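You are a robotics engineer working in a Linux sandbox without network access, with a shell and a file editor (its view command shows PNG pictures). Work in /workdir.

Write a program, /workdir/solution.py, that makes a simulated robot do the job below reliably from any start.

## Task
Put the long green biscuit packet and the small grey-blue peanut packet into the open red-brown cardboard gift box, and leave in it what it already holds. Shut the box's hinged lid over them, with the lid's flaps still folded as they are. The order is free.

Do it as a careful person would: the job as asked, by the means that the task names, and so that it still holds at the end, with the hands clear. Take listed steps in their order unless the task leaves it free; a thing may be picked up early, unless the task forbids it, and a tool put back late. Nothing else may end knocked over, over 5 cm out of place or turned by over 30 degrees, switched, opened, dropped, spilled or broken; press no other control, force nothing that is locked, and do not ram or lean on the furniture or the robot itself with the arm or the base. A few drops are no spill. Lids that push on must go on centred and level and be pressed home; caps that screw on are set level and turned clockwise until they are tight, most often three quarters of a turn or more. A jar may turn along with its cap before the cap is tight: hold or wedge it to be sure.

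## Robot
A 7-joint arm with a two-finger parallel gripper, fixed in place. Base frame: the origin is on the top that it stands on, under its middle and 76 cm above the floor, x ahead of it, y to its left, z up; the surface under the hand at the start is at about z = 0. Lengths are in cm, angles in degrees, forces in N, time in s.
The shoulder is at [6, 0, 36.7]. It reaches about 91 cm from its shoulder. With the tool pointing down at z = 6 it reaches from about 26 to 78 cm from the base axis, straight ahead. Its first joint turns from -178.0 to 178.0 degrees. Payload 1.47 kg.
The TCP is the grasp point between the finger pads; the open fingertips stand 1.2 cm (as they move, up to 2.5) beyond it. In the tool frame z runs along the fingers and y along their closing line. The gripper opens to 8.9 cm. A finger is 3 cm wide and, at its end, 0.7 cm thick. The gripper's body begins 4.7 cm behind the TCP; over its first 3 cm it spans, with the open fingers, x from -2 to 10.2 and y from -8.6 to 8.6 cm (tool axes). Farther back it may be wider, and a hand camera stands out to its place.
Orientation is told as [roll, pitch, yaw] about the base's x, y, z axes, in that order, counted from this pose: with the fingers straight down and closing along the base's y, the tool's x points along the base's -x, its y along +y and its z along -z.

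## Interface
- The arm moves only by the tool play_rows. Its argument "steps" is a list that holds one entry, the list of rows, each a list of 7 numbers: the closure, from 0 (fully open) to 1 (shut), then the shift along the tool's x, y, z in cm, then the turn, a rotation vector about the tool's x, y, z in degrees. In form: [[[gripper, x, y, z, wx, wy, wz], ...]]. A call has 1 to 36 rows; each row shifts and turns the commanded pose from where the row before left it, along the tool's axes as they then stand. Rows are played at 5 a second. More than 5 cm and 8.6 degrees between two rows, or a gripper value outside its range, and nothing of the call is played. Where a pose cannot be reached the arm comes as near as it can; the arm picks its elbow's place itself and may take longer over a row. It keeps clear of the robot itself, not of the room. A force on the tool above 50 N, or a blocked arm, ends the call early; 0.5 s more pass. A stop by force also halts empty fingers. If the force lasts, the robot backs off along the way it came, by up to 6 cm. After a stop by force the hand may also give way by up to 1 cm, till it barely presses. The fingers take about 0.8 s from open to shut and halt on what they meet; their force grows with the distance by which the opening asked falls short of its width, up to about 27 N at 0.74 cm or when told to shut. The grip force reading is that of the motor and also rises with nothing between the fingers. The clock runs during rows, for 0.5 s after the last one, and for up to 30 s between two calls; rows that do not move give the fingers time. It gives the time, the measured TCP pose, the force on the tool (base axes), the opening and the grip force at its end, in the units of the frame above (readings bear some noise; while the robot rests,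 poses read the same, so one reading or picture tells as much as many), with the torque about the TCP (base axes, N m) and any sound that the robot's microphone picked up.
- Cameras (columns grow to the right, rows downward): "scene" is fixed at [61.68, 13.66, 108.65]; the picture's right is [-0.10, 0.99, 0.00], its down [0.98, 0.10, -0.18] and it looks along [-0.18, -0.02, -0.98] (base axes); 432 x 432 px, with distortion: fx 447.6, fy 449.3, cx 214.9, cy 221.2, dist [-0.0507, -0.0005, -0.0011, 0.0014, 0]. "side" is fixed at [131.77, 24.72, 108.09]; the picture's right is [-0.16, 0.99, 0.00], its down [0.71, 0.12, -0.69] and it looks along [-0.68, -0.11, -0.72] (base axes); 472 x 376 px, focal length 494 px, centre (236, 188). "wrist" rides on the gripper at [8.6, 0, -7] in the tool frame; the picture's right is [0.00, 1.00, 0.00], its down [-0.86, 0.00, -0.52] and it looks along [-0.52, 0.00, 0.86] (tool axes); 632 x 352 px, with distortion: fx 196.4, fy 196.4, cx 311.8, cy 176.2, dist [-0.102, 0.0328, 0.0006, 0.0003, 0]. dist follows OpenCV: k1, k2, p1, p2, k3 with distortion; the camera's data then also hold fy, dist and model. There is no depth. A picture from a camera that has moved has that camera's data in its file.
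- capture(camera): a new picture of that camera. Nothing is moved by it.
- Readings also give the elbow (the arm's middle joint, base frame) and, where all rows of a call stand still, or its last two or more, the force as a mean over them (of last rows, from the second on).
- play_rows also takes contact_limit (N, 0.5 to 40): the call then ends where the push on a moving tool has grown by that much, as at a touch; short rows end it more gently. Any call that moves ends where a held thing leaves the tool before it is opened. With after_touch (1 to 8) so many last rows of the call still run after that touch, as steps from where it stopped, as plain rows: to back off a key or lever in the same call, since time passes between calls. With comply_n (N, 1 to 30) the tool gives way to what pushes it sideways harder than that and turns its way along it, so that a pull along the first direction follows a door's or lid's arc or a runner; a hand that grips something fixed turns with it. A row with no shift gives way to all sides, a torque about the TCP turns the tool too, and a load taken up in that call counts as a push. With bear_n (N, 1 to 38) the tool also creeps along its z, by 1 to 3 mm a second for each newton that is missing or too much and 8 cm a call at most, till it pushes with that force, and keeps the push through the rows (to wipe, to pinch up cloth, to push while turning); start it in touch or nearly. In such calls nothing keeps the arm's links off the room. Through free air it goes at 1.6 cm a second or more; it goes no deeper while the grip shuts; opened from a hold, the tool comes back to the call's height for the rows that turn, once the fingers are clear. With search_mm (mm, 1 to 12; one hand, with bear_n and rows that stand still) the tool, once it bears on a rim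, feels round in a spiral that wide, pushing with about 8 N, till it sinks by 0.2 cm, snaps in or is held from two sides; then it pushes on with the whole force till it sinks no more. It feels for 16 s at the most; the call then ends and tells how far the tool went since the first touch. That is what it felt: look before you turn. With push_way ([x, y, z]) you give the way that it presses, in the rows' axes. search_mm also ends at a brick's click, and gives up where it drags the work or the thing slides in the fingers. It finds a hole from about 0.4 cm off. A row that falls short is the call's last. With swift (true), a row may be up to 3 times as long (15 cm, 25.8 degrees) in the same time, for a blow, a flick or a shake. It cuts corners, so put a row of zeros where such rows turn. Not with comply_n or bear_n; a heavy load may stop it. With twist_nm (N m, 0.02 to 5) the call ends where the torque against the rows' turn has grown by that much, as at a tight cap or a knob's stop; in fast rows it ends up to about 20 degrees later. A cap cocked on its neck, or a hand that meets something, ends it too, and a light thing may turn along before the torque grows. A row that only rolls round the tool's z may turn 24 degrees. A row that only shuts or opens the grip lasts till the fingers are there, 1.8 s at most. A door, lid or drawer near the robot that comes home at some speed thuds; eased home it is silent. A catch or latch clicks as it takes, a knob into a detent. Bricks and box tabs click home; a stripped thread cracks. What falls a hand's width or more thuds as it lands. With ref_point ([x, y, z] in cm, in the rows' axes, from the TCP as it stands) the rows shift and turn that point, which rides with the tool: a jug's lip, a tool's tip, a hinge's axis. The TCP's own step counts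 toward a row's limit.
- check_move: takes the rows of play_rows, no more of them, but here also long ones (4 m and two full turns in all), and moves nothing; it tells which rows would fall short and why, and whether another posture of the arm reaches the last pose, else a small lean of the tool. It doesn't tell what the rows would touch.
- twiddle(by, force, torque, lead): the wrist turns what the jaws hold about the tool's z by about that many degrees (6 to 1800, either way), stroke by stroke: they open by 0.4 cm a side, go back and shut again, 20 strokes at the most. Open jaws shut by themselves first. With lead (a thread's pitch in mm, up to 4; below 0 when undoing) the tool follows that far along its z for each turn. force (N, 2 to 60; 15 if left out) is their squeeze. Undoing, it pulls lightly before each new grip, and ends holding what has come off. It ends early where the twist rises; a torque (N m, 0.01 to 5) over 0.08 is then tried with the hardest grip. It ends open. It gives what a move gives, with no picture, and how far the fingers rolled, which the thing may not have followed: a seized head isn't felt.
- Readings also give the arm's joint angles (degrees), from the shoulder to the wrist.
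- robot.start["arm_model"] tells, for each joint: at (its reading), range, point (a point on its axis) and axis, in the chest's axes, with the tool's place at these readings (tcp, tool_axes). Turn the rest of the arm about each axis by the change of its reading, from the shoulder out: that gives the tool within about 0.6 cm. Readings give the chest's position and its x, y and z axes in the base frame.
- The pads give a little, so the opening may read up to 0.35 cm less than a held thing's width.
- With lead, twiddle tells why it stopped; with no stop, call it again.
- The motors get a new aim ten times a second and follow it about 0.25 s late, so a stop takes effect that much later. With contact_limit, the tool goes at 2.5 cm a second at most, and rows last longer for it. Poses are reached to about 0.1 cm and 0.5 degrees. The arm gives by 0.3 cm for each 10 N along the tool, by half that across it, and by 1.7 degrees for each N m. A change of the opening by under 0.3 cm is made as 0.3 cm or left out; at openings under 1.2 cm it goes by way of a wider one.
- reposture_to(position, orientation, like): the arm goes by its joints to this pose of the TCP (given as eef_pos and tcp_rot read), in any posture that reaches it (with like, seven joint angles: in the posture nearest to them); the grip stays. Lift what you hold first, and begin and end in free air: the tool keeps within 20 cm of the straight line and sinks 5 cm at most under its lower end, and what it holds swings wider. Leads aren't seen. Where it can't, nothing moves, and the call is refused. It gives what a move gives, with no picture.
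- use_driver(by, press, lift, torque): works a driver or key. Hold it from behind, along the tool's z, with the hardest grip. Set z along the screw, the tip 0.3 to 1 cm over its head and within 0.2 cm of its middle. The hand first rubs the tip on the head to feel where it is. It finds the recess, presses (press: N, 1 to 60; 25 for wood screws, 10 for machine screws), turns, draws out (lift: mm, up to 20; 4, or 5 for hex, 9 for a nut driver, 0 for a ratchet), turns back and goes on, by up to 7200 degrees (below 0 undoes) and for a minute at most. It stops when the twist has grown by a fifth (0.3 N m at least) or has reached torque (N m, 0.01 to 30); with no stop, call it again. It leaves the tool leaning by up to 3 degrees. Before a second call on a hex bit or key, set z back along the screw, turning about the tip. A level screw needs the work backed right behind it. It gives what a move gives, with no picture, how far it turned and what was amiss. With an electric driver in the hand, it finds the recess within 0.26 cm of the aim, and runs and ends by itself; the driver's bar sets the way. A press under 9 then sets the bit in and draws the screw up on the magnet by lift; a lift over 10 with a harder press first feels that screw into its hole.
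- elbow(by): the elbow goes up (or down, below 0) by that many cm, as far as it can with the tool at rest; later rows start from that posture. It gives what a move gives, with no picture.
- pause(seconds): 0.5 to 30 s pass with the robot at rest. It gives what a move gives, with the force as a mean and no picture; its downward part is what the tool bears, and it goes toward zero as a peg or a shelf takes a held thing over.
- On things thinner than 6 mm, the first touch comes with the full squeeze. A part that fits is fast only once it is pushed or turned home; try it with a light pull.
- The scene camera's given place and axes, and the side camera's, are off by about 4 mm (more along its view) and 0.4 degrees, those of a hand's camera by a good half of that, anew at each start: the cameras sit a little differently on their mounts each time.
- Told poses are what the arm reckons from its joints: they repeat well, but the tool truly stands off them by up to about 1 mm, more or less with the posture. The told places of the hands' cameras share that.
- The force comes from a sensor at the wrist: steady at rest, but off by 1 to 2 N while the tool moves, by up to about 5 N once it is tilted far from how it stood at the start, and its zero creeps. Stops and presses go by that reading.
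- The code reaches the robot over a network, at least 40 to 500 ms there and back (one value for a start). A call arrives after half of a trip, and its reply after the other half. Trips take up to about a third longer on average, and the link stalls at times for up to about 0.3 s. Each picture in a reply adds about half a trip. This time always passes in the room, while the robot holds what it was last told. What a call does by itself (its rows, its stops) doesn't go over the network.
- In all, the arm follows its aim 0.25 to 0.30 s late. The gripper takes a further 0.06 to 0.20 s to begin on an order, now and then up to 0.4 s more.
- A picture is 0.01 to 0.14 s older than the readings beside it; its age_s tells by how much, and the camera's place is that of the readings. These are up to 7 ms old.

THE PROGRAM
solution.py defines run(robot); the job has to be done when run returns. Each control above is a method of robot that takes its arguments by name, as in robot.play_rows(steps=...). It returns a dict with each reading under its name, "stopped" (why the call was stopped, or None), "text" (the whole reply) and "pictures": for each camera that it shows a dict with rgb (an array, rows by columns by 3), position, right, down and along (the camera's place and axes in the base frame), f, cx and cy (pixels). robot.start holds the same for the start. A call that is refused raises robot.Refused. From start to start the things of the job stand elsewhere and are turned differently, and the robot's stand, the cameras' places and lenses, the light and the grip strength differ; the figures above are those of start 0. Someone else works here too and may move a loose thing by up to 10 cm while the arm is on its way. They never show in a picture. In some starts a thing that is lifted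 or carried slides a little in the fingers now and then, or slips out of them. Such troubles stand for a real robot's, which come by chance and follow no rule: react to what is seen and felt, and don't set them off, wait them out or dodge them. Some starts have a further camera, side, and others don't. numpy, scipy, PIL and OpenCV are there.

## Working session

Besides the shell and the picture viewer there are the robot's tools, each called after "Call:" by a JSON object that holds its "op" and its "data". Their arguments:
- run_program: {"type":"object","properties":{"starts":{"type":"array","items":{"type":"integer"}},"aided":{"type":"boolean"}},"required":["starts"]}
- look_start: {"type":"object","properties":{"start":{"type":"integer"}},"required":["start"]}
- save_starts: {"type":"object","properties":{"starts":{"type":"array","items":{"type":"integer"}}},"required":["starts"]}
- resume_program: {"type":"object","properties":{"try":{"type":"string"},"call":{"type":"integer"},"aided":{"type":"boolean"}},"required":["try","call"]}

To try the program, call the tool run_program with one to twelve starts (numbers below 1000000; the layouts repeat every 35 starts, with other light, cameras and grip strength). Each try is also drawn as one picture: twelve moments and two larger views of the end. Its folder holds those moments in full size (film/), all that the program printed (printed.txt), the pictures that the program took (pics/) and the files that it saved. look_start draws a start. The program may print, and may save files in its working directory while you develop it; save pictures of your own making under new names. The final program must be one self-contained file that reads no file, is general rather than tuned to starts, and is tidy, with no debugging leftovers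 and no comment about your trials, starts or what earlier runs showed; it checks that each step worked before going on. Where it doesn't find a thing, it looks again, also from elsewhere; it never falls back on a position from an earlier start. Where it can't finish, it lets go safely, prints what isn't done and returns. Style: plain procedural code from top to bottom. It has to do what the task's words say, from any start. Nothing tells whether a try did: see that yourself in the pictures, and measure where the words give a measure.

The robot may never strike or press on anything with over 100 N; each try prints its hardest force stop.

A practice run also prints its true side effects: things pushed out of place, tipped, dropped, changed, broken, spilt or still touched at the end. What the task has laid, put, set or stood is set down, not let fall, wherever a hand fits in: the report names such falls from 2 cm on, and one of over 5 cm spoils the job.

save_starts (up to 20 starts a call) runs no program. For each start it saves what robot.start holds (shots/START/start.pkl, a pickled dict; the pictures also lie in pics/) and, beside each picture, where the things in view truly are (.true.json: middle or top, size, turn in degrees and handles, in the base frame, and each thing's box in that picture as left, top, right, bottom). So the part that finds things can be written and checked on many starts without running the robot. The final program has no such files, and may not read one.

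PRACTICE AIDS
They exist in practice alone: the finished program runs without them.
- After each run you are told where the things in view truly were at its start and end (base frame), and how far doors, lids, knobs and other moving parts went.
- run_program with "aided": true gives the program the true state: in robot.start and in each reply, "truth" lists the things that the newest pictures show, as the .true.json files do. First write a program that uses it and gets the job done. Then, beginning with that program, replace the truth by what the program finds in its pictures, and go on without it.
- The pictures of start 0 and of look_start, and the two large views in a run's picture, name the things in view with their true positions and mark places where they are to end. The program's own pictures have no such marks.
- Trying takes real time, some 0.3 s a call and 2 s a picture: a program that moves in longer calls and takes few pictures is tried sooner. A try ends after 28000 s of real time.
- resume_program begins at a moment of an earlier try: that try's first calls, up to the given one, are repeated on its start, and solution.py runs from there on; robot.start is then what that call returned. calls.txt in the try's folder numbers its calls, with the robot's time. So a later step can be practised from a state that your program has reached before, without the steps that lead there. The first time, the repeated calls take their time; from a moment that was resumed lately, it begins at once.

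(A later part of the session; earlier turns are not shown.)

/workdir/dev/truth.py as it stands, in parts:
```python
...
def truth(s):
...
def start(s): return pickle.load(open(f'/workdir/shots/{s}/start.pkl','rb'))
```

```bash
cd /workdir && cat dev/p2_vision.py && cat dev/lib.py dev/truth.py dev/base.py
```

```text
# ---------------------------------------------------------------- pictures

def colour_features(rgb):
    """Log brightness, log red over green and log blue over green."""
    log = np.log(rgb.astype(np.float32) + 4.0)
    return np.stack([log.mean(-1), log[..., 0] - log[..., 1], log[..., 2] - log[..., 1]], -1)


def ramp(value, zero, one):
    return np.clip((value - zero) / (one - zero), 0.0, 1.0)


def make_view(picture, centres, radii):
    """A picture without distortion and colour cast; the balls that cover the robot are masked out."""
    height, width = picture["rgb"].shape[:2]
    lens = np.array([[picture["f"], 0, picture["cx"]], [0, picture.get("fy", picture["f"]), picture["cy"]], [0, 0, 1]])
    maps = cv2.initUndistortRectifyMap(lens, np.array(picture.get("dist", [0.0] * 5), float), None, lens,
                                       (width, height), cv2.CV_32FC1)
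    rgb = cv2.remap(np.ascontiguousarray(picture["rgb"]), *maps, cv2.INTER_LINEAR).astype(np.float32)
    view = dict(lens=lens, eye=np.array(picture["position"], float),
                axes=np.array([picture["right"], picture["down"], picture["along"]], float))
    valid = (maps[0] > 1) & (maps[0] < width - 2) & (maps[1] > 1) & (maps[1] < height - 2)
    rays = unit(pixel_rays(view, np.stack(np.meshgrid(np.arange(width), np.arange(height)), -1))).astype(np.float32)
    for offset, radius in zip((centres - view["eye"]).astype(np.float32), radii):
        if np.linalg.norm(offset) > radius + 2.5:
            valid &= rays @ offset < np.sqrt(offset @ offset - radius ** 2)
    soft = colour_features(cv2.GaussianBlur(rgb, (0, 0), 5))
    cloth = valid & (soft[..., 2] - soft[..., 1] > 0.18) & (soft[..., 2] > 0.09) & (soft[..., 0] < 5.0)
    colour = colour_features(cv2.GaussianBlur(rgb, (0, 0), 0.6))
    if cloth.mean() > 0.02:
        colour += np.float32(CLOTH) - np.median(soft[cloth], 0)
    hue = np.degrees(np.arctan2(colour[..., 2], colour[..., 1]))
    strong = ramp(np.hypot(colour[..., 1], colour[..., 2]), 0.08, 0.22)
    red = strong * ramp(hue, -49, -37) * ramp(hue, 6, -4) * ramp(colour[..., 1], 1.1, 0.85)
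    tan = strong * ramp(hue, -37, -49) * ramp(hue, -88, -76)
    view.update(valid=valid.astype(np.float32), colour=colour, cloth=cloth.astype(np.float32),
                card=np.stack([red * valid, tan * valid, valid], -1).astype(np.float32))
    return view


def pixel_rays(view, pixels):
    lens = view["lens"]
    flat = (pixels - lens[:2, 2]) / lens.diagonal()[:2]
    return flat @ view["axes"][:2] + view["axes"][2]


def pixels_of(view, points):
    seen = (points - view["eye"]) @ (view["lens"] @ view["axes"]).T
    return np.where(seen[..., 2:] > 1.0, seen[..., :2] / np.maximum(seen[..., 2:], 1.0), -9.0).astype(np.float32)


def on_level(view, pixels, z):
    rays = pixel_rays(view, pixels)
    return view["eye"] + rays * ((z - view["eye"][2]) / rays[..., 2])[..., None]


def sample(view, layer, points):
    """A layer of a view at a two-dimensional array of points; zero outside the picture."""
    return cv2.remap(view[layer], pixels_of(view, points), None, cv2.INTER_LINEAR)


def level_grid(centre, half, step):
    span = np.arange(-half, half + step / 2, step)
    return np.stack([*np.meshgrid(span, span), np.zeros((len(span), len(span)))], -1) + centre


def corrected(view, error):
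    """A view of the hand's camera with the error of its mount (shift, then turn) taken out."""
    return dict(view, eye=view["eye"] + error[:3] @ view["axes"],
                axes=Rotation.from_rotvec(error[3:], degrees=True).as_matrix() @ view["axes"])


def mount_error(views, centre):
    """The error of the hand camera's mount that makes the table cloth agree between its views."""
    grid, pairs = level_grid([centre[0], centre[1], 0.0], 36.0, 0.18), []
    flat = [np.clip(sample(view, "colour", grid)[..., 0] * 70 - 170, 0, 255).astype(np.uint8) for view in views]
    for i, j in itertools.combinations(range(len(views)), 2):
        shared = (sample(views[i], "cloth", grid) * sample(views[j], "cloth", grid) > 0.9).astype(np.uint8)
        first = cv2.goodFeaturesToTrack(flat[i], 300, 0.02, 10, mask=cv2.erode(shared, np.ones((21, 21))))
        if first is None:
            continue
        second, found, _ = cv2.calcOpticalFlowPyrLK(flat[i], flat[j], first, None, winSize=(25, 25), maxLevel=1)
        good = (found[:, 0] == 1) & (np.linalg.norm(second - first, axis=2)[:, 0] < 10)
        spots = [grid[0, 0] + 0.18 * np.c_[cells[good, 0], np.zeros(good.sum())] for cells in (first, second)]
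        pairs.append((views[i], pixels_of(views[i], spots[0]), views[j], pixels_of(views[j], spots[1])))
    if sum(len(pair[1]) for pair in pairs) < 30:
        return np.zeros(6)

    def mismatch(error):
        gaps = [on_level(corrected(a, error), pa, 0.0) - on_level(corrected(b, error), pb, 0.0) for a, pa, b, pb in pairs]
        return np.r_[np.vstack(gaps)[:, :2].ravel(), 0.3 * error]

    return optimize.least_squares(mismatch, np.zeros(6), loss="soft_l1", f_scale=0.08).x


def raised_points(first, second):
    """Points that stand above the table, from two views of the hand's camera taken side by side."""
    def local(image):
        return cv2.blur(image, (9, 9))

    height, width = first["valid"].shape
    pixels = np.stack(np.meshgrid(np.arange(0, width, 2), np.arange(0, height, 2)), -1)
    here, valid = first["colour"][::2, ::2, 0].copy(), first["valid"][::2, ::2].copy()
    spread = local(here * here) - local(here) ** 2
    levels = np.r_[-76.0, -20.0, -0.7, 0.0, 0.7, 1.5, np.arange(2.5, 19.0, 0.75)]
    matches = []
    for z in levels:
        points = on_level(first, pixels, z)
        there = sample(second, "colour", points)[..., 0]
        match = (local(here * there) - local(here) * local(there)) / np.sqrt(
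            (spread + 5e-4) * (local(there * there) - local(there) ** 2 + 5e-4))
        matches.append(np.where(local(valid * sample(second, "valid", points)) > 0.99, match, np.nan))
    matches = np.array(matches)
    low = np.nan_to_num(matches[levels < 2], nan=1.0).max(0)
    matches = np.nan_to_num(matches, nan=-1.0)
    z = levels[matches.argmax(0)].astype(np.float32)
    sure = (matches.max(0) > np.maximum(0.8, low + 0.2)) & (pixel_rays(first, pixels)[..., 2] < -0.3)
    sure &= (ndimage.maximum_filter(z, 3) - ndimage.minimum_filter(z, 3)) < 2.0
    sure = ndimage.binary_opening(sure, np.ones((3, 3)))
    return on_level(first, pixels[sure], z[sure])


# ---------------------------------------------------------------- finding the box

def card_sights(views, box, step):
    """For each view: the points of the card that it sees, their areas, and which show the red outside."""
    panels, sights = box_panels(box[3]), []
    points, areas = panel_points(panels, step)
    for view in views:
        eye = to_frame(box, view["eye"])
        facing = (areas * unit(eye - points)).sum(1)
        seen = ~hidden_by(panels, points, eye) & ((facing > 0) | (points[:, 2] > WAFER_TOP + 0.5))
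        sights.append((view, points[seen], np.abs(facing[seen]), facing[seen] > 0))
    return sights


def card_agreement(sights, boxes):
    """For each box: the area with the expected colour less that without, and the area in view."""
    rotations, origins = turn("z", boxes[:, 2:3]), boxes[:, :3] * [1, 1, 0]
    score, total = np.zeros(len(boxes)), np.zeros(len(boxes))
    for view, points, areas, outside in sights:
        red, tan, valid = np.moveaxis(sample(view, "card", placed(points, origins, rotations)), -1, 0)
        weights = areas * np.where(outside, 1.0, 0.4)
        score += (np.where(outside, 2 * red - 0.5 * tan, 2 * tan - 0.5 * red) - valid) @ weights
        total += valid @ weights
    return score, total


def fit_box(views, box, steps=(1.2, 0.6, 0.3, 0.15, 0.07)):
    """The box that fits the views best near a guess, and how well it fits (up to 1)."""
    box, moves = np.array(box, float), combos([0, -1, 1], [0, -1, 1], [0, -5, 5], [0])
    for step in steps:
        sights = card_sights(views, box, max(0.35, step))
        for _ in range(8):
            score, total = card_agreement(sights, box + step * moves)
            best = score.argmax()
            box += step * moves[best]
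            if best == 0:
                break
    return box, score[best] / max(total[best], 120.0)


def fit_lid(views, box, angles):
    """The box with that one of the lid angles which fits the views best."""
    boxes = [np.r_[box[:3], angle] for angle in angles]
    return max(boxes, key=lambda b: card_agreement(card_sights(views, b, 0.35), b[None])[0][0])


def find_boxes(views, lid):
    """Places where the views may show the box, the likeliest first, each with its fit."""
    guesses, shifts = [], combos([-4.5, -1.5, 1.5, 4.5], [-4.5, -1.5, 1.5, 4.5], [0], [0])
    for x, y in combos(np.arange(-30, 100, 12), np.arange(-96, 97, 12)):
        around = block_points([x - 13, y - 13, 2], [x + 13, y + 13, 20], 2.5)[None]
        if not 18 < np.hypot(x - 6, y) < 98 or sum(sample(v, "card", around)[..., 0].mean() for v in views) < 0.04:
            continue
        for yaw in range(0, 360, 20):
            boxes = np.array([x, y, yaw, lid]) + shifts
            score = card_agreement(card_sights(views, np.array([x, y, yaw, lid]), 2.5), boxes)[0]
            guesses.append((score.max(), boxes[score.argmax()]))
    guesses.sort(key=lambda guess: -guess[0])
    fits = [fit_box(views, box, (1.6, 0.8, 0.4)) for _, box in guesses[:12]]
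    return sorted(fits, key=lambda fit: -fit[1])


# ---------------------------------------------------------------- finding a packet

def packet_pattern(name, yaw, step):
    """A drawing of a packet on the cloth seen from above, and the part of the drawing that counts."""
    packet = PACKETS[name]
    x, y, _ = np.moveaxis(level_grid([0, 0, 0], step * np.ceil(7.2 / step), step) @ turn("z", yaw), -1, 0)
    edge = np.maximum(np.abs(x) - packet["size"][0] / 2 + 0.2, np.abs(y) - packet["size"][1] / 2 + 0.1)
    layers = [(edge, packet["ground"])]
    for shape, cx, cy, rx, ry, colour in packet["print"]:
        bar = np.maximum(np.abs(x - cx) - rx, np.abs(y - cy) - ry)
        layers.append((bar if shape == "bar" else (np.hypot((x - cx) / rx, (y - cy) / ry) - 1) * rx, colour))
    rgb = np.zeros(x.shape + (3,)) + [62, 72, 89]
    for outside, colour in layers:
        rgb += ramp(outside, 0.25, -0.25)[..., None] * (colour - rgb)
    return colour_features(rgb), (edge < 1.0).astype(np.float32)


def packet_likeness(view, name, grid, step, yaws):
    """How like the packet each place of a level grid looks (up to 1), for each of the yaws."""
    def summed(image, kernel):
        return cv2.filter2D(image, -1, kernel, borderType=cv2.BORDER_CONSTANT)

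    weights, cloth = np.float32([0.4, 1.0, 1.0]), np.float32(CLOTH)
    seen = (sample(view, "colour", grid) - cloth) * weights * (sample(view, "valid", grid) > 0.9)[..., None]
    seen = cv2.GaussianBlur(seen, (0, 0), 0.25 / step)
    layers, power, maps = cv2.split(seen), (seen ** 2).sum(-1), []
    for yaw in yaws:
        pattern, part = packet_pattern(name, yaw, step)
        part /= part.sum()
        pattern = (pattern - cloth) * weights
        mean = (pattern * part[..., None]).sum((0, 1))
        pattern -= mean
        means = [summed(layer, part) for layer in layers]
        shared = sum(summed(layer, pattern[..., k] * part) for k, layer in enumerate(layers))
        spread = summed(power, part) - sum(m * m for m in means) + ((pattern ** 2).sum(-1) * part).sum()
        tint = (means[1] - mean[1]) ** 2 + (means[2] - mean[2]) ** 2
        maps.append(2 * shared / (spread + tint))
    return np.array(maps)


def find_packets(views, name):
    """Places (x, y, yaw, z) where the views may show the packet, the likeliest first."""
    step, yaws = 0.6, np.arange(0, 360, 20)
    grid = level_grid([10.0, 0.0, 1.3], 93.0, step)[:, 80:]
    maps = np.sort([ndimage.maximum_filter(packet_likeness(view, name, grid, step, yaws), (1, 3, 3))
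                    * (0.7 + 0.3 * ramp(cv2.blur(sample(view, "cloth", grid), (31, 31)), 0.1, 0.45))
                    for view in views], 0)
    likeness = 0.7 * maps[-1] + 0.3 * np.maximum(maps[-2:][0], 0)
    best = likeness.max(0) * (np.hypot(grid[..., 0] - 6, grid[..., 1]) < 96)
    found = []
    for _ in range(4):
        cell = np.unravel_index(best.argmax(), best.shape)
        found.append((np.array([*grid[cell][:2], yaws[likeness[(slice(None), *cell)].argmax()], 1.3]), best[cell]))
        best[np.linalg.norm(grid - grid[cell], axis=-1) < 6] = 0
    return found


def fit_packet(views, name, centre, radius, heights):
    """The packet (x, y, yaw, z) that fits close views best around a place, and its likeness."""
    def search(middle, half, step, yaws, z):
        grid = level_grid([middle[0], middle[1], z], half + 7.5, step)
        likeness = np.mean([packet_likeness(view, name, grid, step, yaws) for view in views], 0)
        likeness *= np.linalg.norm(grid[..., :2] - middle[:2], axis=-1) <= half
        k, *cell = np.unravel_index(likeness.argmax(), likeness.shape)
        return np.array([*grid[tuple(cell)][:2], yaws[k], z]), likeness.max()

    rough = max((search(centre, radius, 0.4, np.arange(0, 360, 10), z) for z in heights), key=lambda fit: fit[1])[0]
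    return search(rough, 1.0, 0.15, rough[2] + np.arange(-10, 11, 2), rough[3])

import sys,os
_d=os.path.dirname(os.path.abspath(__file__))
for _f in sorted(os.listdir(_d)):
    if _f[0]=='p' and _f[1].isdigit(): exec(compile(open(_d+'/'+_f).read(),_f,'exec'))
from truth import *
def start_views(d,cams=('scene','side','wrist')):
    arm=arm_chain(d); c,r=hand_balls(d['finger_gap']); R=turn('xyz',d['tcp_rot'])@TOOL_DOWN
    c=c@R.T+d['eef_pos']; l,lr=link_balls(arm,np.array([d['joint angles']]))
    return [make_view(d['pictures'][k],np.vstack([c,l[0]]),np.r_[r+.15,lr]) for k in cams]
import cam as _cam
_M=np.array([[0,1,0],[-.8561,0,-.5168],[-.5168,0,.8561]])
def wview(path,gap=8.88):
    c=_cam.load(path); A=np.array([c['right'],c['down'],c['along']]); R=A.T@_M; p=c['position']-R@[8.6,0,-7]
    b,r=hand_balls(gap); v=make_view(c,b@R.T+p,r+.15); v['rgb']=c['rgb']; v['p']=p; v['R']=R; return v
def draw_box(v,box):
    im=np.clip(np.exp(v['colour'][...,:1]+np.stack([v['colour'][...,2],0*v['colour'][...,2],v['colour'][...,1]],-1))*(.5+.5*v['valid'][...,None]),0,255).astype('u1')
    im=cv2.resize(im,None,fx=2,fy=2,interpolation=cv2.INTER_CUBIC)
    for P in box_panels(box[3]):
        cv2.polylines(im,[np.int32((pixels_of(v,from_frame(box,P))*2+.5)*16)],True,(0,255,255),1,cv2.LINE_AA,4)
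    return im
np.set_printoptions(precision=2,suppress=True,linewidth=200)
import json,pickle,numpy as np
def truth(s):
    T={}
    for c in ['scene','wrist','side']:
        for t in json.load(open(f'/workdir/shots/{s}/pics/000_{c}.true.json'))['things']: T[t['name']]=t
    b=T['gift box']; a=np.radians(b['yaw'])
    if 'box lid' in T:
        ax=T['box lid']['axis']
    box=np.array([b['centre'][0]-.4*np.cos(a),b['centre'][1]-.4*np.sin(a),b['yaw'],100.])
    P={k:np.array([*T[k+' packet']['centre'],T[k+' packet']['yaw']]) for k in ('biscuit','peanut')}
    return box,P,T
def start(s): return pickle.load(open(f'/workdir/shots/{s}/start.pkl','rb'))
import numpy as np, cv2
from scipy.spatial.transform import Rotation as Rot
R0 = np.diag([-1.0, 1.0, -1.0])
def rot_of(rpy): return Rot.from_euler('xyz', rpy, degrees=True).as_matrix() @ R0
def rpy_of(R): return Rot.from_matrix(R @ R0.T).as_euler('xyz', degrees=True)
S = {}
def upd(r):
    S['r'] = r; S['p'] = np.array(r['eef_pos'], float); S['R'] = rot_of(r['tcp_rot']); return r
def rows_to(p0, R0_, p1, R1, g, step=4.0, turn=8.0):
    rv = Rot.from_matrix(R0_.T @ R1).as_rotvec()
    n = int(max(1, np.ceil(np.linalg.norm(p1 - p0) / step), np.ceil(np.degrees(np.linalg.norm(rv)) / turn)))
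    rows = []; R = R0_
    for i in range(n):
        rows.append([g] + list(map(float, R.T @ (p1 - p0) / n)) + list(map(float, np.degrees(rv) / n)))
        R = R @ Rot.from_rotvec(rv / n).as_matrix()
    return rows
def go(robot, p, R, g, step=4.0, turn=8.0, **kw):
    rows = rows_to(S['p'], S['R'], np.array(p, float), R, g, step, turn)
    for i in range(0, len(rows), 36):
        r = upd(robot.play_rows(steps=[rows[i:i + 36]], **kw))
        if r['stopped']: break
    print('go', np.round(p, 1), np.round(rpy_of(R), 1), '->', r['eef_pos'], r['tcp_rot'], r['wrist_force'], r['finger_gap'], r['stopped'], r['time_s'], r['joint angles'])
    return r
def Rz(a): return Rot.from_euler('z', a, degrees=True).as_matrix()
```

```bash
cd /workdir && cat dev/cam.py dev/mont.py dev/t1.py dev/t2.py && ls runs/*/ && cat runs/006_start0/printed.txt | tail -30 && python3 -c "
import sys; sys.path.insert(0,'dev')
from truth import *
d=start(0); print(d.keys()); print(d['text'][:1500]); print(d['pictures']['wrist'].keys())
import json; print(json.dumps(truth(0)[2],indent=0)[:3000])"
```

```text
import numpy as np,cv2,json,pickle
def load(path):
    c=json.load(open(path[:-4]+'.json'))
    for k in ('position','right','down','along','dist'):
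        if k in c: c[k]=np.array(c[k],float)
    c['rgb']=cv2.imread(path)[:,:,::-1].copy(); return c
def project(c,P):
    d=np.asarray(P,float)-c['position']; z=d@c['along']; x=d@c['right']/z; y=d@c['down']/z
    k1,k2,p1,p2,k3=c.get('dist',np.zeros(5)); r=x*x+y*y; s=1+r*(k1+r*(k2+r*k3))
    return np.stack([c['cx']+c['f']*(x*s+2*p1*x*y+p2*(r+2*x*x)),c['cy']+c.get('fy',c['f'])*(y*s+p1*(r+2*y*y)+2*p2*x*y)],-1)
def ortho(c,O,U,V,nu,nv,res):
    u,v=np.meshgrid(np.arange(nu)*res,np.arange(nv)*res)
    uv=project(c,np.array(O)+u[...,None]*np.array(U)+v[...,None]*np.array(V)).astype('f4')
    return cv2.remap(c['rgb'],uv[...,0],uv[...,1],cv2.INTER_CUBIC)
def grid(im,u0,v0,res,step,su=1,sv=1):
    im=np.ascontiguousarray(im[:,:,::-1]); o=im.copy()
    for k in range(-100,100,step):
        x=int(round((k-u0)*su/res)); y=int(round((k-v0)*sv/res))
        cv2.line(o,(x,0),(x,im.shape[0]),(0,255,255),1); cv2.line(o,(0,y),(im.shape[1],y),(0,255,255),1)
    im=cv2.addWeighted(im,.75,o,.25,0)
    for k in range(-100,100,step):
        x=int(round((k-u0)*su/res)); y=int(round((k-v0)*sv/res))
        cv2.putText(im,str(k),(x,10),0,.35,(0,0,255),1); cv2.putText(im,str(k),(0,y),0,.35,(0,0,255),1)
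    return im
import sys,cv2,numpy as np
# mont.py out cols scale files...
out,cols,sc=sys.argv[1],int(sys.argv[2]),float(sys.argv[3])
ims=[]
for f in sys.argv[4:]:
    crop=None
    if '@' in f: f,c=f.split('@'); crop=list(map(int,c.split(',')))
    i=cv2.imread(f)
    if crop: i=i[crop[1]:crop[3],crop[0]:crop[2]]
    i=cv2.resize(i,None,fx=sc,fy=sc,interpolation=cv2.INTER_CUBIC if sc>1 else cv2.INTER_AREA)
    p=f.split('/')
    cv2.putText(i,(p[-3][-12:]+' ' if len(p)>2 else '')+p[-1][:-4],(3,14),0,.45,(0,255,255),1); ims.append(i)
H=max(i.shape[0] for i in ims);W=max(i.shape[1] for i in ims)
ims=[cv2.copyMakeBorder(i,0,H-i.shape[0],0,W-i.shape[1],0) for i in ims]
while len(ims)%cols: ims.append(ims[0]*0)
cv2.imwrite(out,np.vstack([np.hstack(ims[k:k+cols]) for k in range(0,len(ims),cols)]))
from lib import *
import time
cams=sys.argv[1].split(',')
for s in range(40):
    d=start(s); box,P,T=truth(s); t0=time.time(); V=start_views(d,cams); t1=time.time()
    f=find_boxes(V,100.); t2=time.time(); b,q=f[0]
    alt=[q2 for b2,q2 in f if np.linalg.norm(b2[:2]-b[:2])>3 or abs(wrap(b2[2]-b[2]))>20]
    o=f'{s:2d} box {np.linalg.norm(b[:2]-box[:2]):4.1f} {wrap(b[2]-box[2]):4.0f} q{q:.2f}/{max(alt+[-1]):.2f}'
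    for n in ('biscuit','peanut'):
        f=find_packets(V,n+' packet'); p,q=f[0]
        o+=f' |{np.linalg.norm(p[:2]-P[n][:2]):4.1f} {wrap(p[2]-P[n][3]):4.0f} {q:.2f}/{f[1][1]:.2f}'
    print(o,f't {t1-t0:.1f} {t2-t1:.1f} {time.time()-t2:.1f}',flush=True)
from lib import *
import time
box,P,T=truth(0)
fs=['003_start0/pics/000','003_start0/pics/007','003_start0/pics/013','004_start0/pics/036','004_start0/pics/018','004_start0/pics/031','006_start0/pics/004']
V=[wview(f'../runs/{f}_wrist.png') for f in fs]
for idx in ([0,1],[1,2],[0,1,2],[2,3],[0,1,2,3,4,5,6]):
    t=time.time(); e=mount_error([V[i] for i in idx],box); print(idx,e,round(time.time()-t,1))
C=[corrected(v,e) for v in V]
for i in range(6):
    t=time.time(); b,q=fit_box([C[i]],box+[1,-1,4,0]); b0,q0=fit_box([V[i]],box+[1,-1,4,0])
    print(i,to_frame(box,[*b[:2],0])[:2],b[2]-box[2],q,'raw',to_frame(box,[*b0[:2],0])[:2],b0[2]-box[2],round(time.time()-t,1),fit_lid([C[i]],b,np.arange(80,120,1))[3])
for i in (0,1,2,4,6):
    t=time.time(); p,q=fit_packet([C[i]],'biscuit packet',P['biscuit'][:2]+1,12,[1.3]); print(p[:3]-P['biscuit'][[0,1,3]],q,round(time.time()-t,1))
for f in ('004_start0/pics/022','004_start0/pics/024','006_start0/pics/056','006_start0/pics/105'):
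    p,q=fit_packet([corrected(wview(f'../runs/{f}_wrist.png'),e)],'peanut packet',P['peanut'][:2]+1,12,[1.3]); print(p[:3]-P['peanut'][[0,1,3]],q)
pts=raised_points(C[2],C[3]); print(len(pts))
im=draw_box(C[2],box); im2=draw_box(C[5],box)
cv2.imwrite('../pics/a.png',np.vstack([im,im2]))
runs/003_start0/:
calls.txt
film
film.png
pics
printed.txt
solution.py

runs/004_start0/:
calls.txt
film
film.png
pics
printed.txt
solution.py

runs/005_start0/:
calls.txt
film
film.png
pics
printed.txt
solution.py

runs/006_start0/:
calls.txt
film
film.png
pics
printed.txt
solution.py
  lifted 2.08 1.5 [0.3, 0.0, -0.2]
     [39.6, 3.1, 7.0] None None None
grip 8 8.0 0.0 [0.1, 0.2, -0.1] None
     [39.7, 3.0, 0.9] None None None
     [76.1, -1.6, 1.0] -102.0 0 [6.6, 9.2, 2.0]
grip 5.6 5.64 0.4 [0.2, 0.1, 0.1] None
  lifted 5.64 0.2 [0.1, 0.6, 0.2]
     [76.1, -1.6, 6.7] None None None
grip 8 8.04 0.1 [-0.2, 0.0, 0.4] None
     [76.1, -1.6, 0.8] None None None
grip 5.0 4.8 0.5 [0.2, 0.3, 0.1] None
  lifted 4.76 0.7 [0.1, 0.3, -0.1]
     [75.9, -1.6, 6.6] None None None
grip 8 8.0 0.0 [0.1, 0.1, 0.4] None
     [76.1, -1.6, 0.8] None None None
grip 4.4 4.4 0.7 [0.2, 0.7, 0.2] None
  lifted 4.4 0.4 [0.4, 0.5, 0.2]
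     [76.1, -1.6, 6.6] None None None
grip 8 8.0 0.0 [0.0, 0.0, 0.0] None
     [76.1, -1.6, 0.8] None None None
grip 3.6 3.64 1.2 [0.1, 0.6, 1.4] None
  lifted 3.64 1.0 [0.4, 0.5, -0.4]
     [76.0, -1.7, 7.3] None None None
grip 8 8.04 0.1 [0.1, 0.1, 0.1] None
     [76.2, -1.7, 0.9] None None None
grip 2.6 2.64 2.3 [0.0, 0.0, 3.0] None
  lifted 2.6 0.8 [0.1, 0.2, -0.2]
     [76.1, -1.7, 7.3] None None None
grip 8 8.0 0.0 [0.2, 0.3, 0.3] None
     [76.2, -2.3, 1.0] None None None
dict_keys(['stopped', 'text', 'time_s', 'eef_pos', 'tcp_rot', 'wrist_force', 'moment', 'finger_gap', 'finger_force', 'joint angles', 'elbow', 'chest position', 'chest axes', 'pictures', 'arm_model'])
time_s: 0.0
eef_pos: [45.39, -9.13, 37.77]
tcp_rot: [0.0, 0.0, 0.0]
wrist_force: [0.0, 0.0, 0.0]
moment: [0.0, 0.0, 0.0]
finger_gap: 8.88
finger_force: 0.0
joint angles: [-98.8, -47.4, 62.9, 120.2, 40.9, 87.2, 131.6]
elbow: [13.7, 19.0, 58.3]
chest position: [-0.01, -0.02, 36.71]
chest axes: [[1.0, 0.0, 0.0], [0.0, 1.0, 0.0], [0.0, 0.0, 1.0]]
dict_keys(['position', 'right', 'down', 'along', 'f', 'cx', 'cy', 'fy', 'dist', 'model', 'age_s', 'rgb'])
{
"biscuit packet": {
"name": "biscuit packet",
"centre": [
39.6,
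3.0,
1.0
],
"size": [
5.6,
11.2,
2.0
],
"yaw": -84.0,
"tilt": 0,
"foot_top_z": [
0.0,
2.0
],
"box": [
201,
193,
223,
222
]
},
"gift box": {
"name": "gift box",
"centre": [
37.4,
21.3,
3.2
],
"size": [
19.1,
14.0,
6.3
],
"yaw": 35.0,
"tilt": 0,
"foot_top_z": [
0.0,
6.3
],
"box": [
240,
168,
316,
241
]
},
"peanut packet": {
"name": "peanut packet",
"centre": [
76.1,
-1.6,
1.0
],
"size": [
6.6,
9.2,
2.0
],
"yaw": -102.0,
"tilt": 0,
"foot_top_z": [
0.0,
2.0
],
"box": [
143,
298,
184,
338
]
},
"box lid": {
"name": "box lid",
"centre": [
32.4,
27.7,
13.0
],
"handles": [
[
31.8,
28.5,
18.8
]
],
"moves": "turns",
"axis": [
0.82,
0.58,
0.0
],
"pivot": [
33.1,
26.7,
6.3
],
"now": -10.0,
"shut_open": [
90.0,
-90.0
],
"box": [
283,
138,
328,
208
]
},
"box tuck flap": {
"name": "box tuck flap",
"centre": [
32.5,
27.6,
19.7
],
"moves": "turns",
"axis": [
0.82,
0.58,
0.0
],
"pivot": [
31.8,
28.6,
19.6
],
"now": 102.0,
"shut_open": [
90.0,
0.0
],
"box": [
288,
132,
327,
172
]
},
"box left lid wing": {
"name": "box left lid wing",
"centre": [
26.5,
21.0,
13.0
],
"moves": "turns",
"axis": [
-0.1,
0.14,
0.98
],
"pivot": [
27.5,
19.9,
-6.5
],
"now": 88.0,
"shut_open": [
90.0,
0.0
],
"box": [
272,
138,
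291,
167
]
}
}
```

View /workdir/start0/pics/000_scene.png

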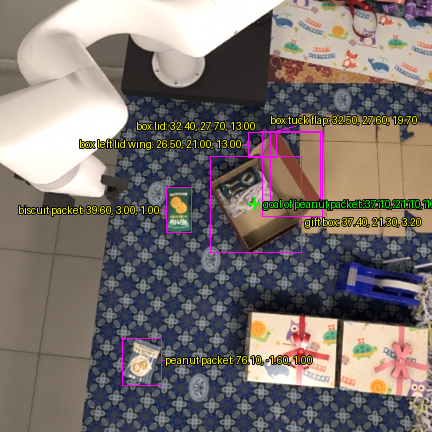

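View /workdir/runs/006_start0/film.png

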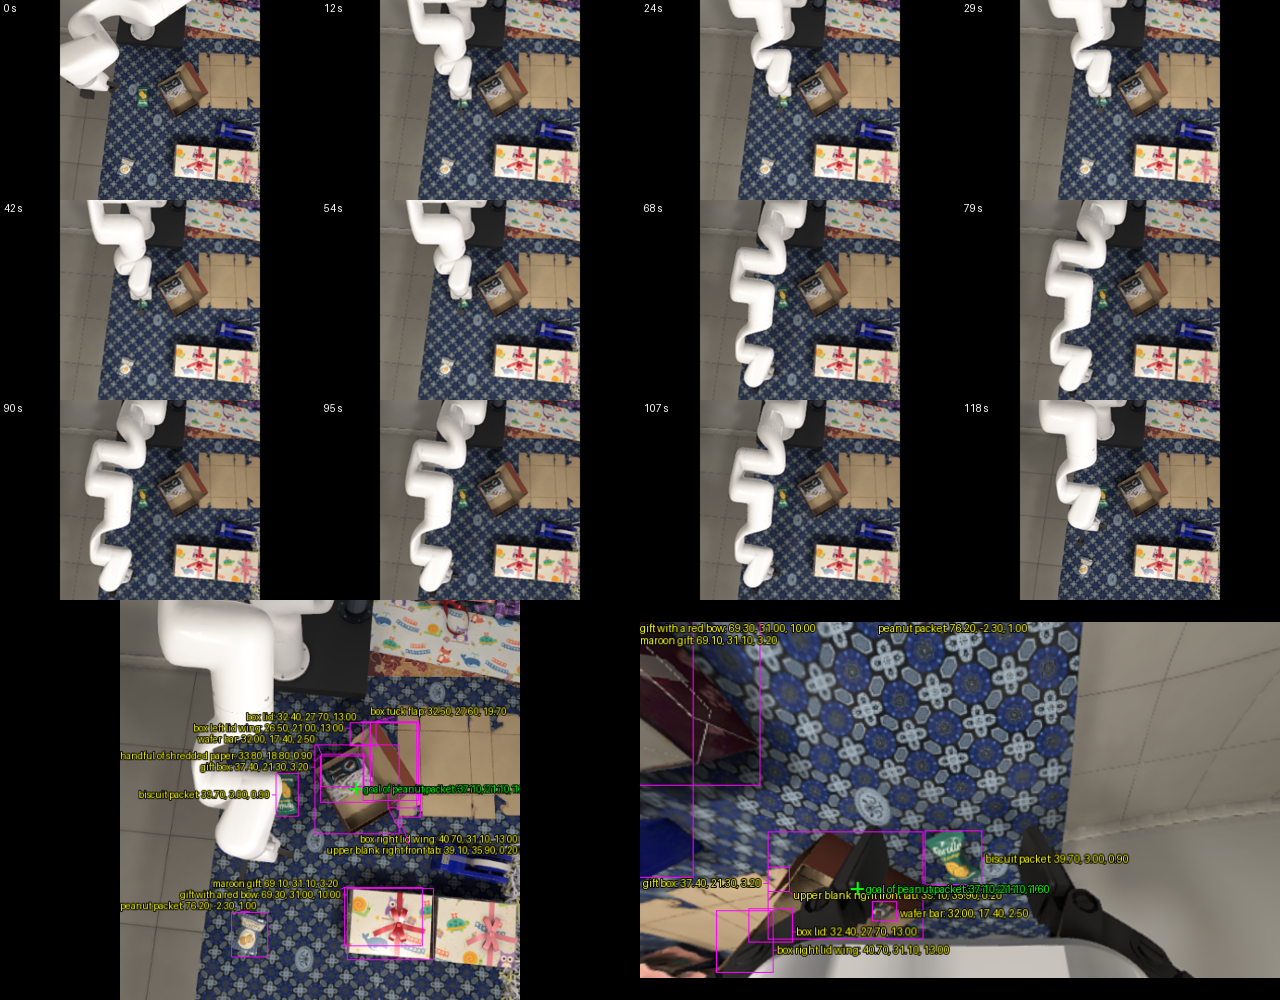

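```bash
cd /workdir && python3 dev/mont.py pics/a.png 2 1.2 runs/003_start0/pics/007_wrist.png runs/003_start0/pics/013_wrist.png runs/004_start0/pics/018_wrist.png runs/004_start0/pics/031_wrist.png runs/006_start0/pics/004_wrist.png runs/006_start0/pics/020_wrist.png; ls runs/006_start0/pics | grep wrist.png | head -60 | tr '\n' ' '; ls runs/005_start0/pics | grep png | tr '\n' ' '; cat dev/e3.py
```

```text
000_wrist.png 004_wrist.png 008_wrist.png 013_wrist.png 018_wrist.png 023_wrist.png 028_wrist.png 032_wrist.png 037_wrist.png 042_wrist.png 047_wrist.png 052_wrist.png 056_wrist.png 061_wrist.png 066_wrist.png 071_wrist.png 076_wrist.png 081_wrist.png 086_wrist.png 091_wrist.png 095_wrist.png 100_wrist.png 105_wrist.png 000_scene.png 000_side.png 000_wrist.png 007_wrist.png 009_wrist.png 013_wrist.png 015_wrist.png 016_scene.png 018_wrist.png 020_wrist.png 027_wrist.png 029_wrist.png 033_wrist.png 036_wrist.png 038_wrist.png 040_wrist.png 044_wrist.png 046_wrist.png 048_wrist.png 051_wrist.png 053_wrist.png 055_side.png 058_wrist.png 060_wrist.png 062_side.png 064_wrist.png 067_wrist.png 069_wrist.png 071_wrist.png 073_wrist.png 076_scene.png def rep(robot, p, R, like=None):
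    kw = dict(like=like) if like is not None else {}
    r = upd(robot.reposture_to(position=list(map(float, p)), orientation=list(map(float, rpy_of(R))), **kw))
    print('rep', r['eef_pos'], r['tcp_rot'], r['joint angles'], r['time_s'], r['stopped'])
B = np.array([37.4, 21.3, 0]) + Rz(35) @ [-.4, 0, 0]; Rb = Rz(35)
def tell(robot, cam='wrist'):
    r = robot.capture(camera=cam)
    for t in r['truth']:
        if t['name'] in ('biscuit packet', 'peanut packet', 'gift box', 'box lid', 'wafer bar', 'handful of shredded paper', 'box tuck flap') or 'wing' in t['name']:
            print('    ', t['name'][:9], np.round(Rb.T @ (np.array(t['centre']) - B), 2), t.get('yaw'), t.get('tilt'), t.get('now'), t.get('foot_top_z'), end='')
    print()
def grip(robot, g):
    r = upd(robot.play_rows(steps=[[[g, 0, 0, 0, 0, 0, 0]]])); print('grip', r['finger_gap'], r['finger_force'], r['wrist_force'], r['eef_pos'], r['stopped']); return r
def run(robot):
    upd(robot.start)
    R = rot_of([0, 0, 186])
    rep(robot, [39.6, 3, 30], R, [5, -8, 0, 130, 0, 58, 0])
    go(robot, [39.6, 3, 8], R, 0.1)
    go(robot, [39.6, 3, 2.5], R, 0.1, contact_limit=5)
    r = grip(robot, 1); tell(robot)
    go(robot, [39.6, 3, 25], R, 1); tell(robot)
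    R = rot_of([0, 0, 125])
    go(robot, B + Rb @ [3.6, -0.3, 25], R, 1)
    go(robot, B + Rb @ [3.6, -0.3, 8], R, 1); tell(robot)
    go(robot, B + Rb @ [3.6, -0.3, 2.7], R, 1, step=0.3, contact_limit=2); tell(robot); tell(robot, 'scene')
    g = 1 - (r['finger_gap'] + 0.7) / 8.88
    grip(robot, g); tell(robot)
    go(robot, B + Rb @ [3.6, -0.3, 25], R, g); tell(robot)
    R = rot_of([0, 0, 168])
    go(robot, [70, -1.6, 20], R, 0)
    go(robot, [76.1, -1.6, 8], R, 0)
    go(robot, [76.1, -1.6, 2.3], R, 0, contact_limit=5)
    r = grip(robot, 1); tell(robot)
    go(robot, [72, -1.6, 20], R, 1); tell(robot)
    R = rot_of([0, 0, 125])
    go(robot, B + Rb @ [1, -5, 25], R, 1)
    go(robot, B + Rb @ [1, -0.3, 10], R, 1); tell(robot)
    go(robot, B + Rb @ [1, -0.3, 3], R, 1, step=0.3, contact_limit=2); tell(robot)
    g = 1 - (r['finger_gap'] + 0.7) / 8.88
    grip(robot, g); tell(robot)
    go(robot, B + Rb @ [1, -1, 27], R, g); tell(robot)
    go(robot, B + Rb @ [0, 12.5, 27], R, 1)
    go(robot, B + Rb @ [0, 12.5, 20], R, 1); tell(robot)
    for a in (100, 90, 75, 60, 45, 30, 20, 12, 6, 3, 0, -2):
        t = np.radians(a); e = np.array([0, 6.85 - 11.3 * np.cos(t), 6.3 + 11.3 * np.sin(t)])
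        r = go(robot, B + Rb @ (e + [0, 1.5, 2.5]), R, 1, step=1, contact_limit=10); tell(robot, 'side' if a in (45, 12) else 'wrist')
    go(robot, B + Rb @ [0, -3, 25], R, 1); tell(robot)
    robot.pause(seconds=5); tell(robot, 'scene')[ WARN:0@0.053] global loadsave.cpp:275 findDecoder imread_('runs/006_start0/pics/020_wrist.png'): can't open/read file: check file path/integrity
Traceback (most recent call last):
  File "/workdir/dev/mont.py", line 10, in <module>
    i=cv2.resize(i,None,fx=sc,fy=sc,interpolation=cv2.INTER_CUBIC if sc>1 else cv2.INTER_AREA)
cv2.error: OpenCV(4.12.0) /io/opencv/modules/imgproc/src/resize.cpp:4208: error: (-215:Assertion failed) !ssize.empty() in function 'resize'
```

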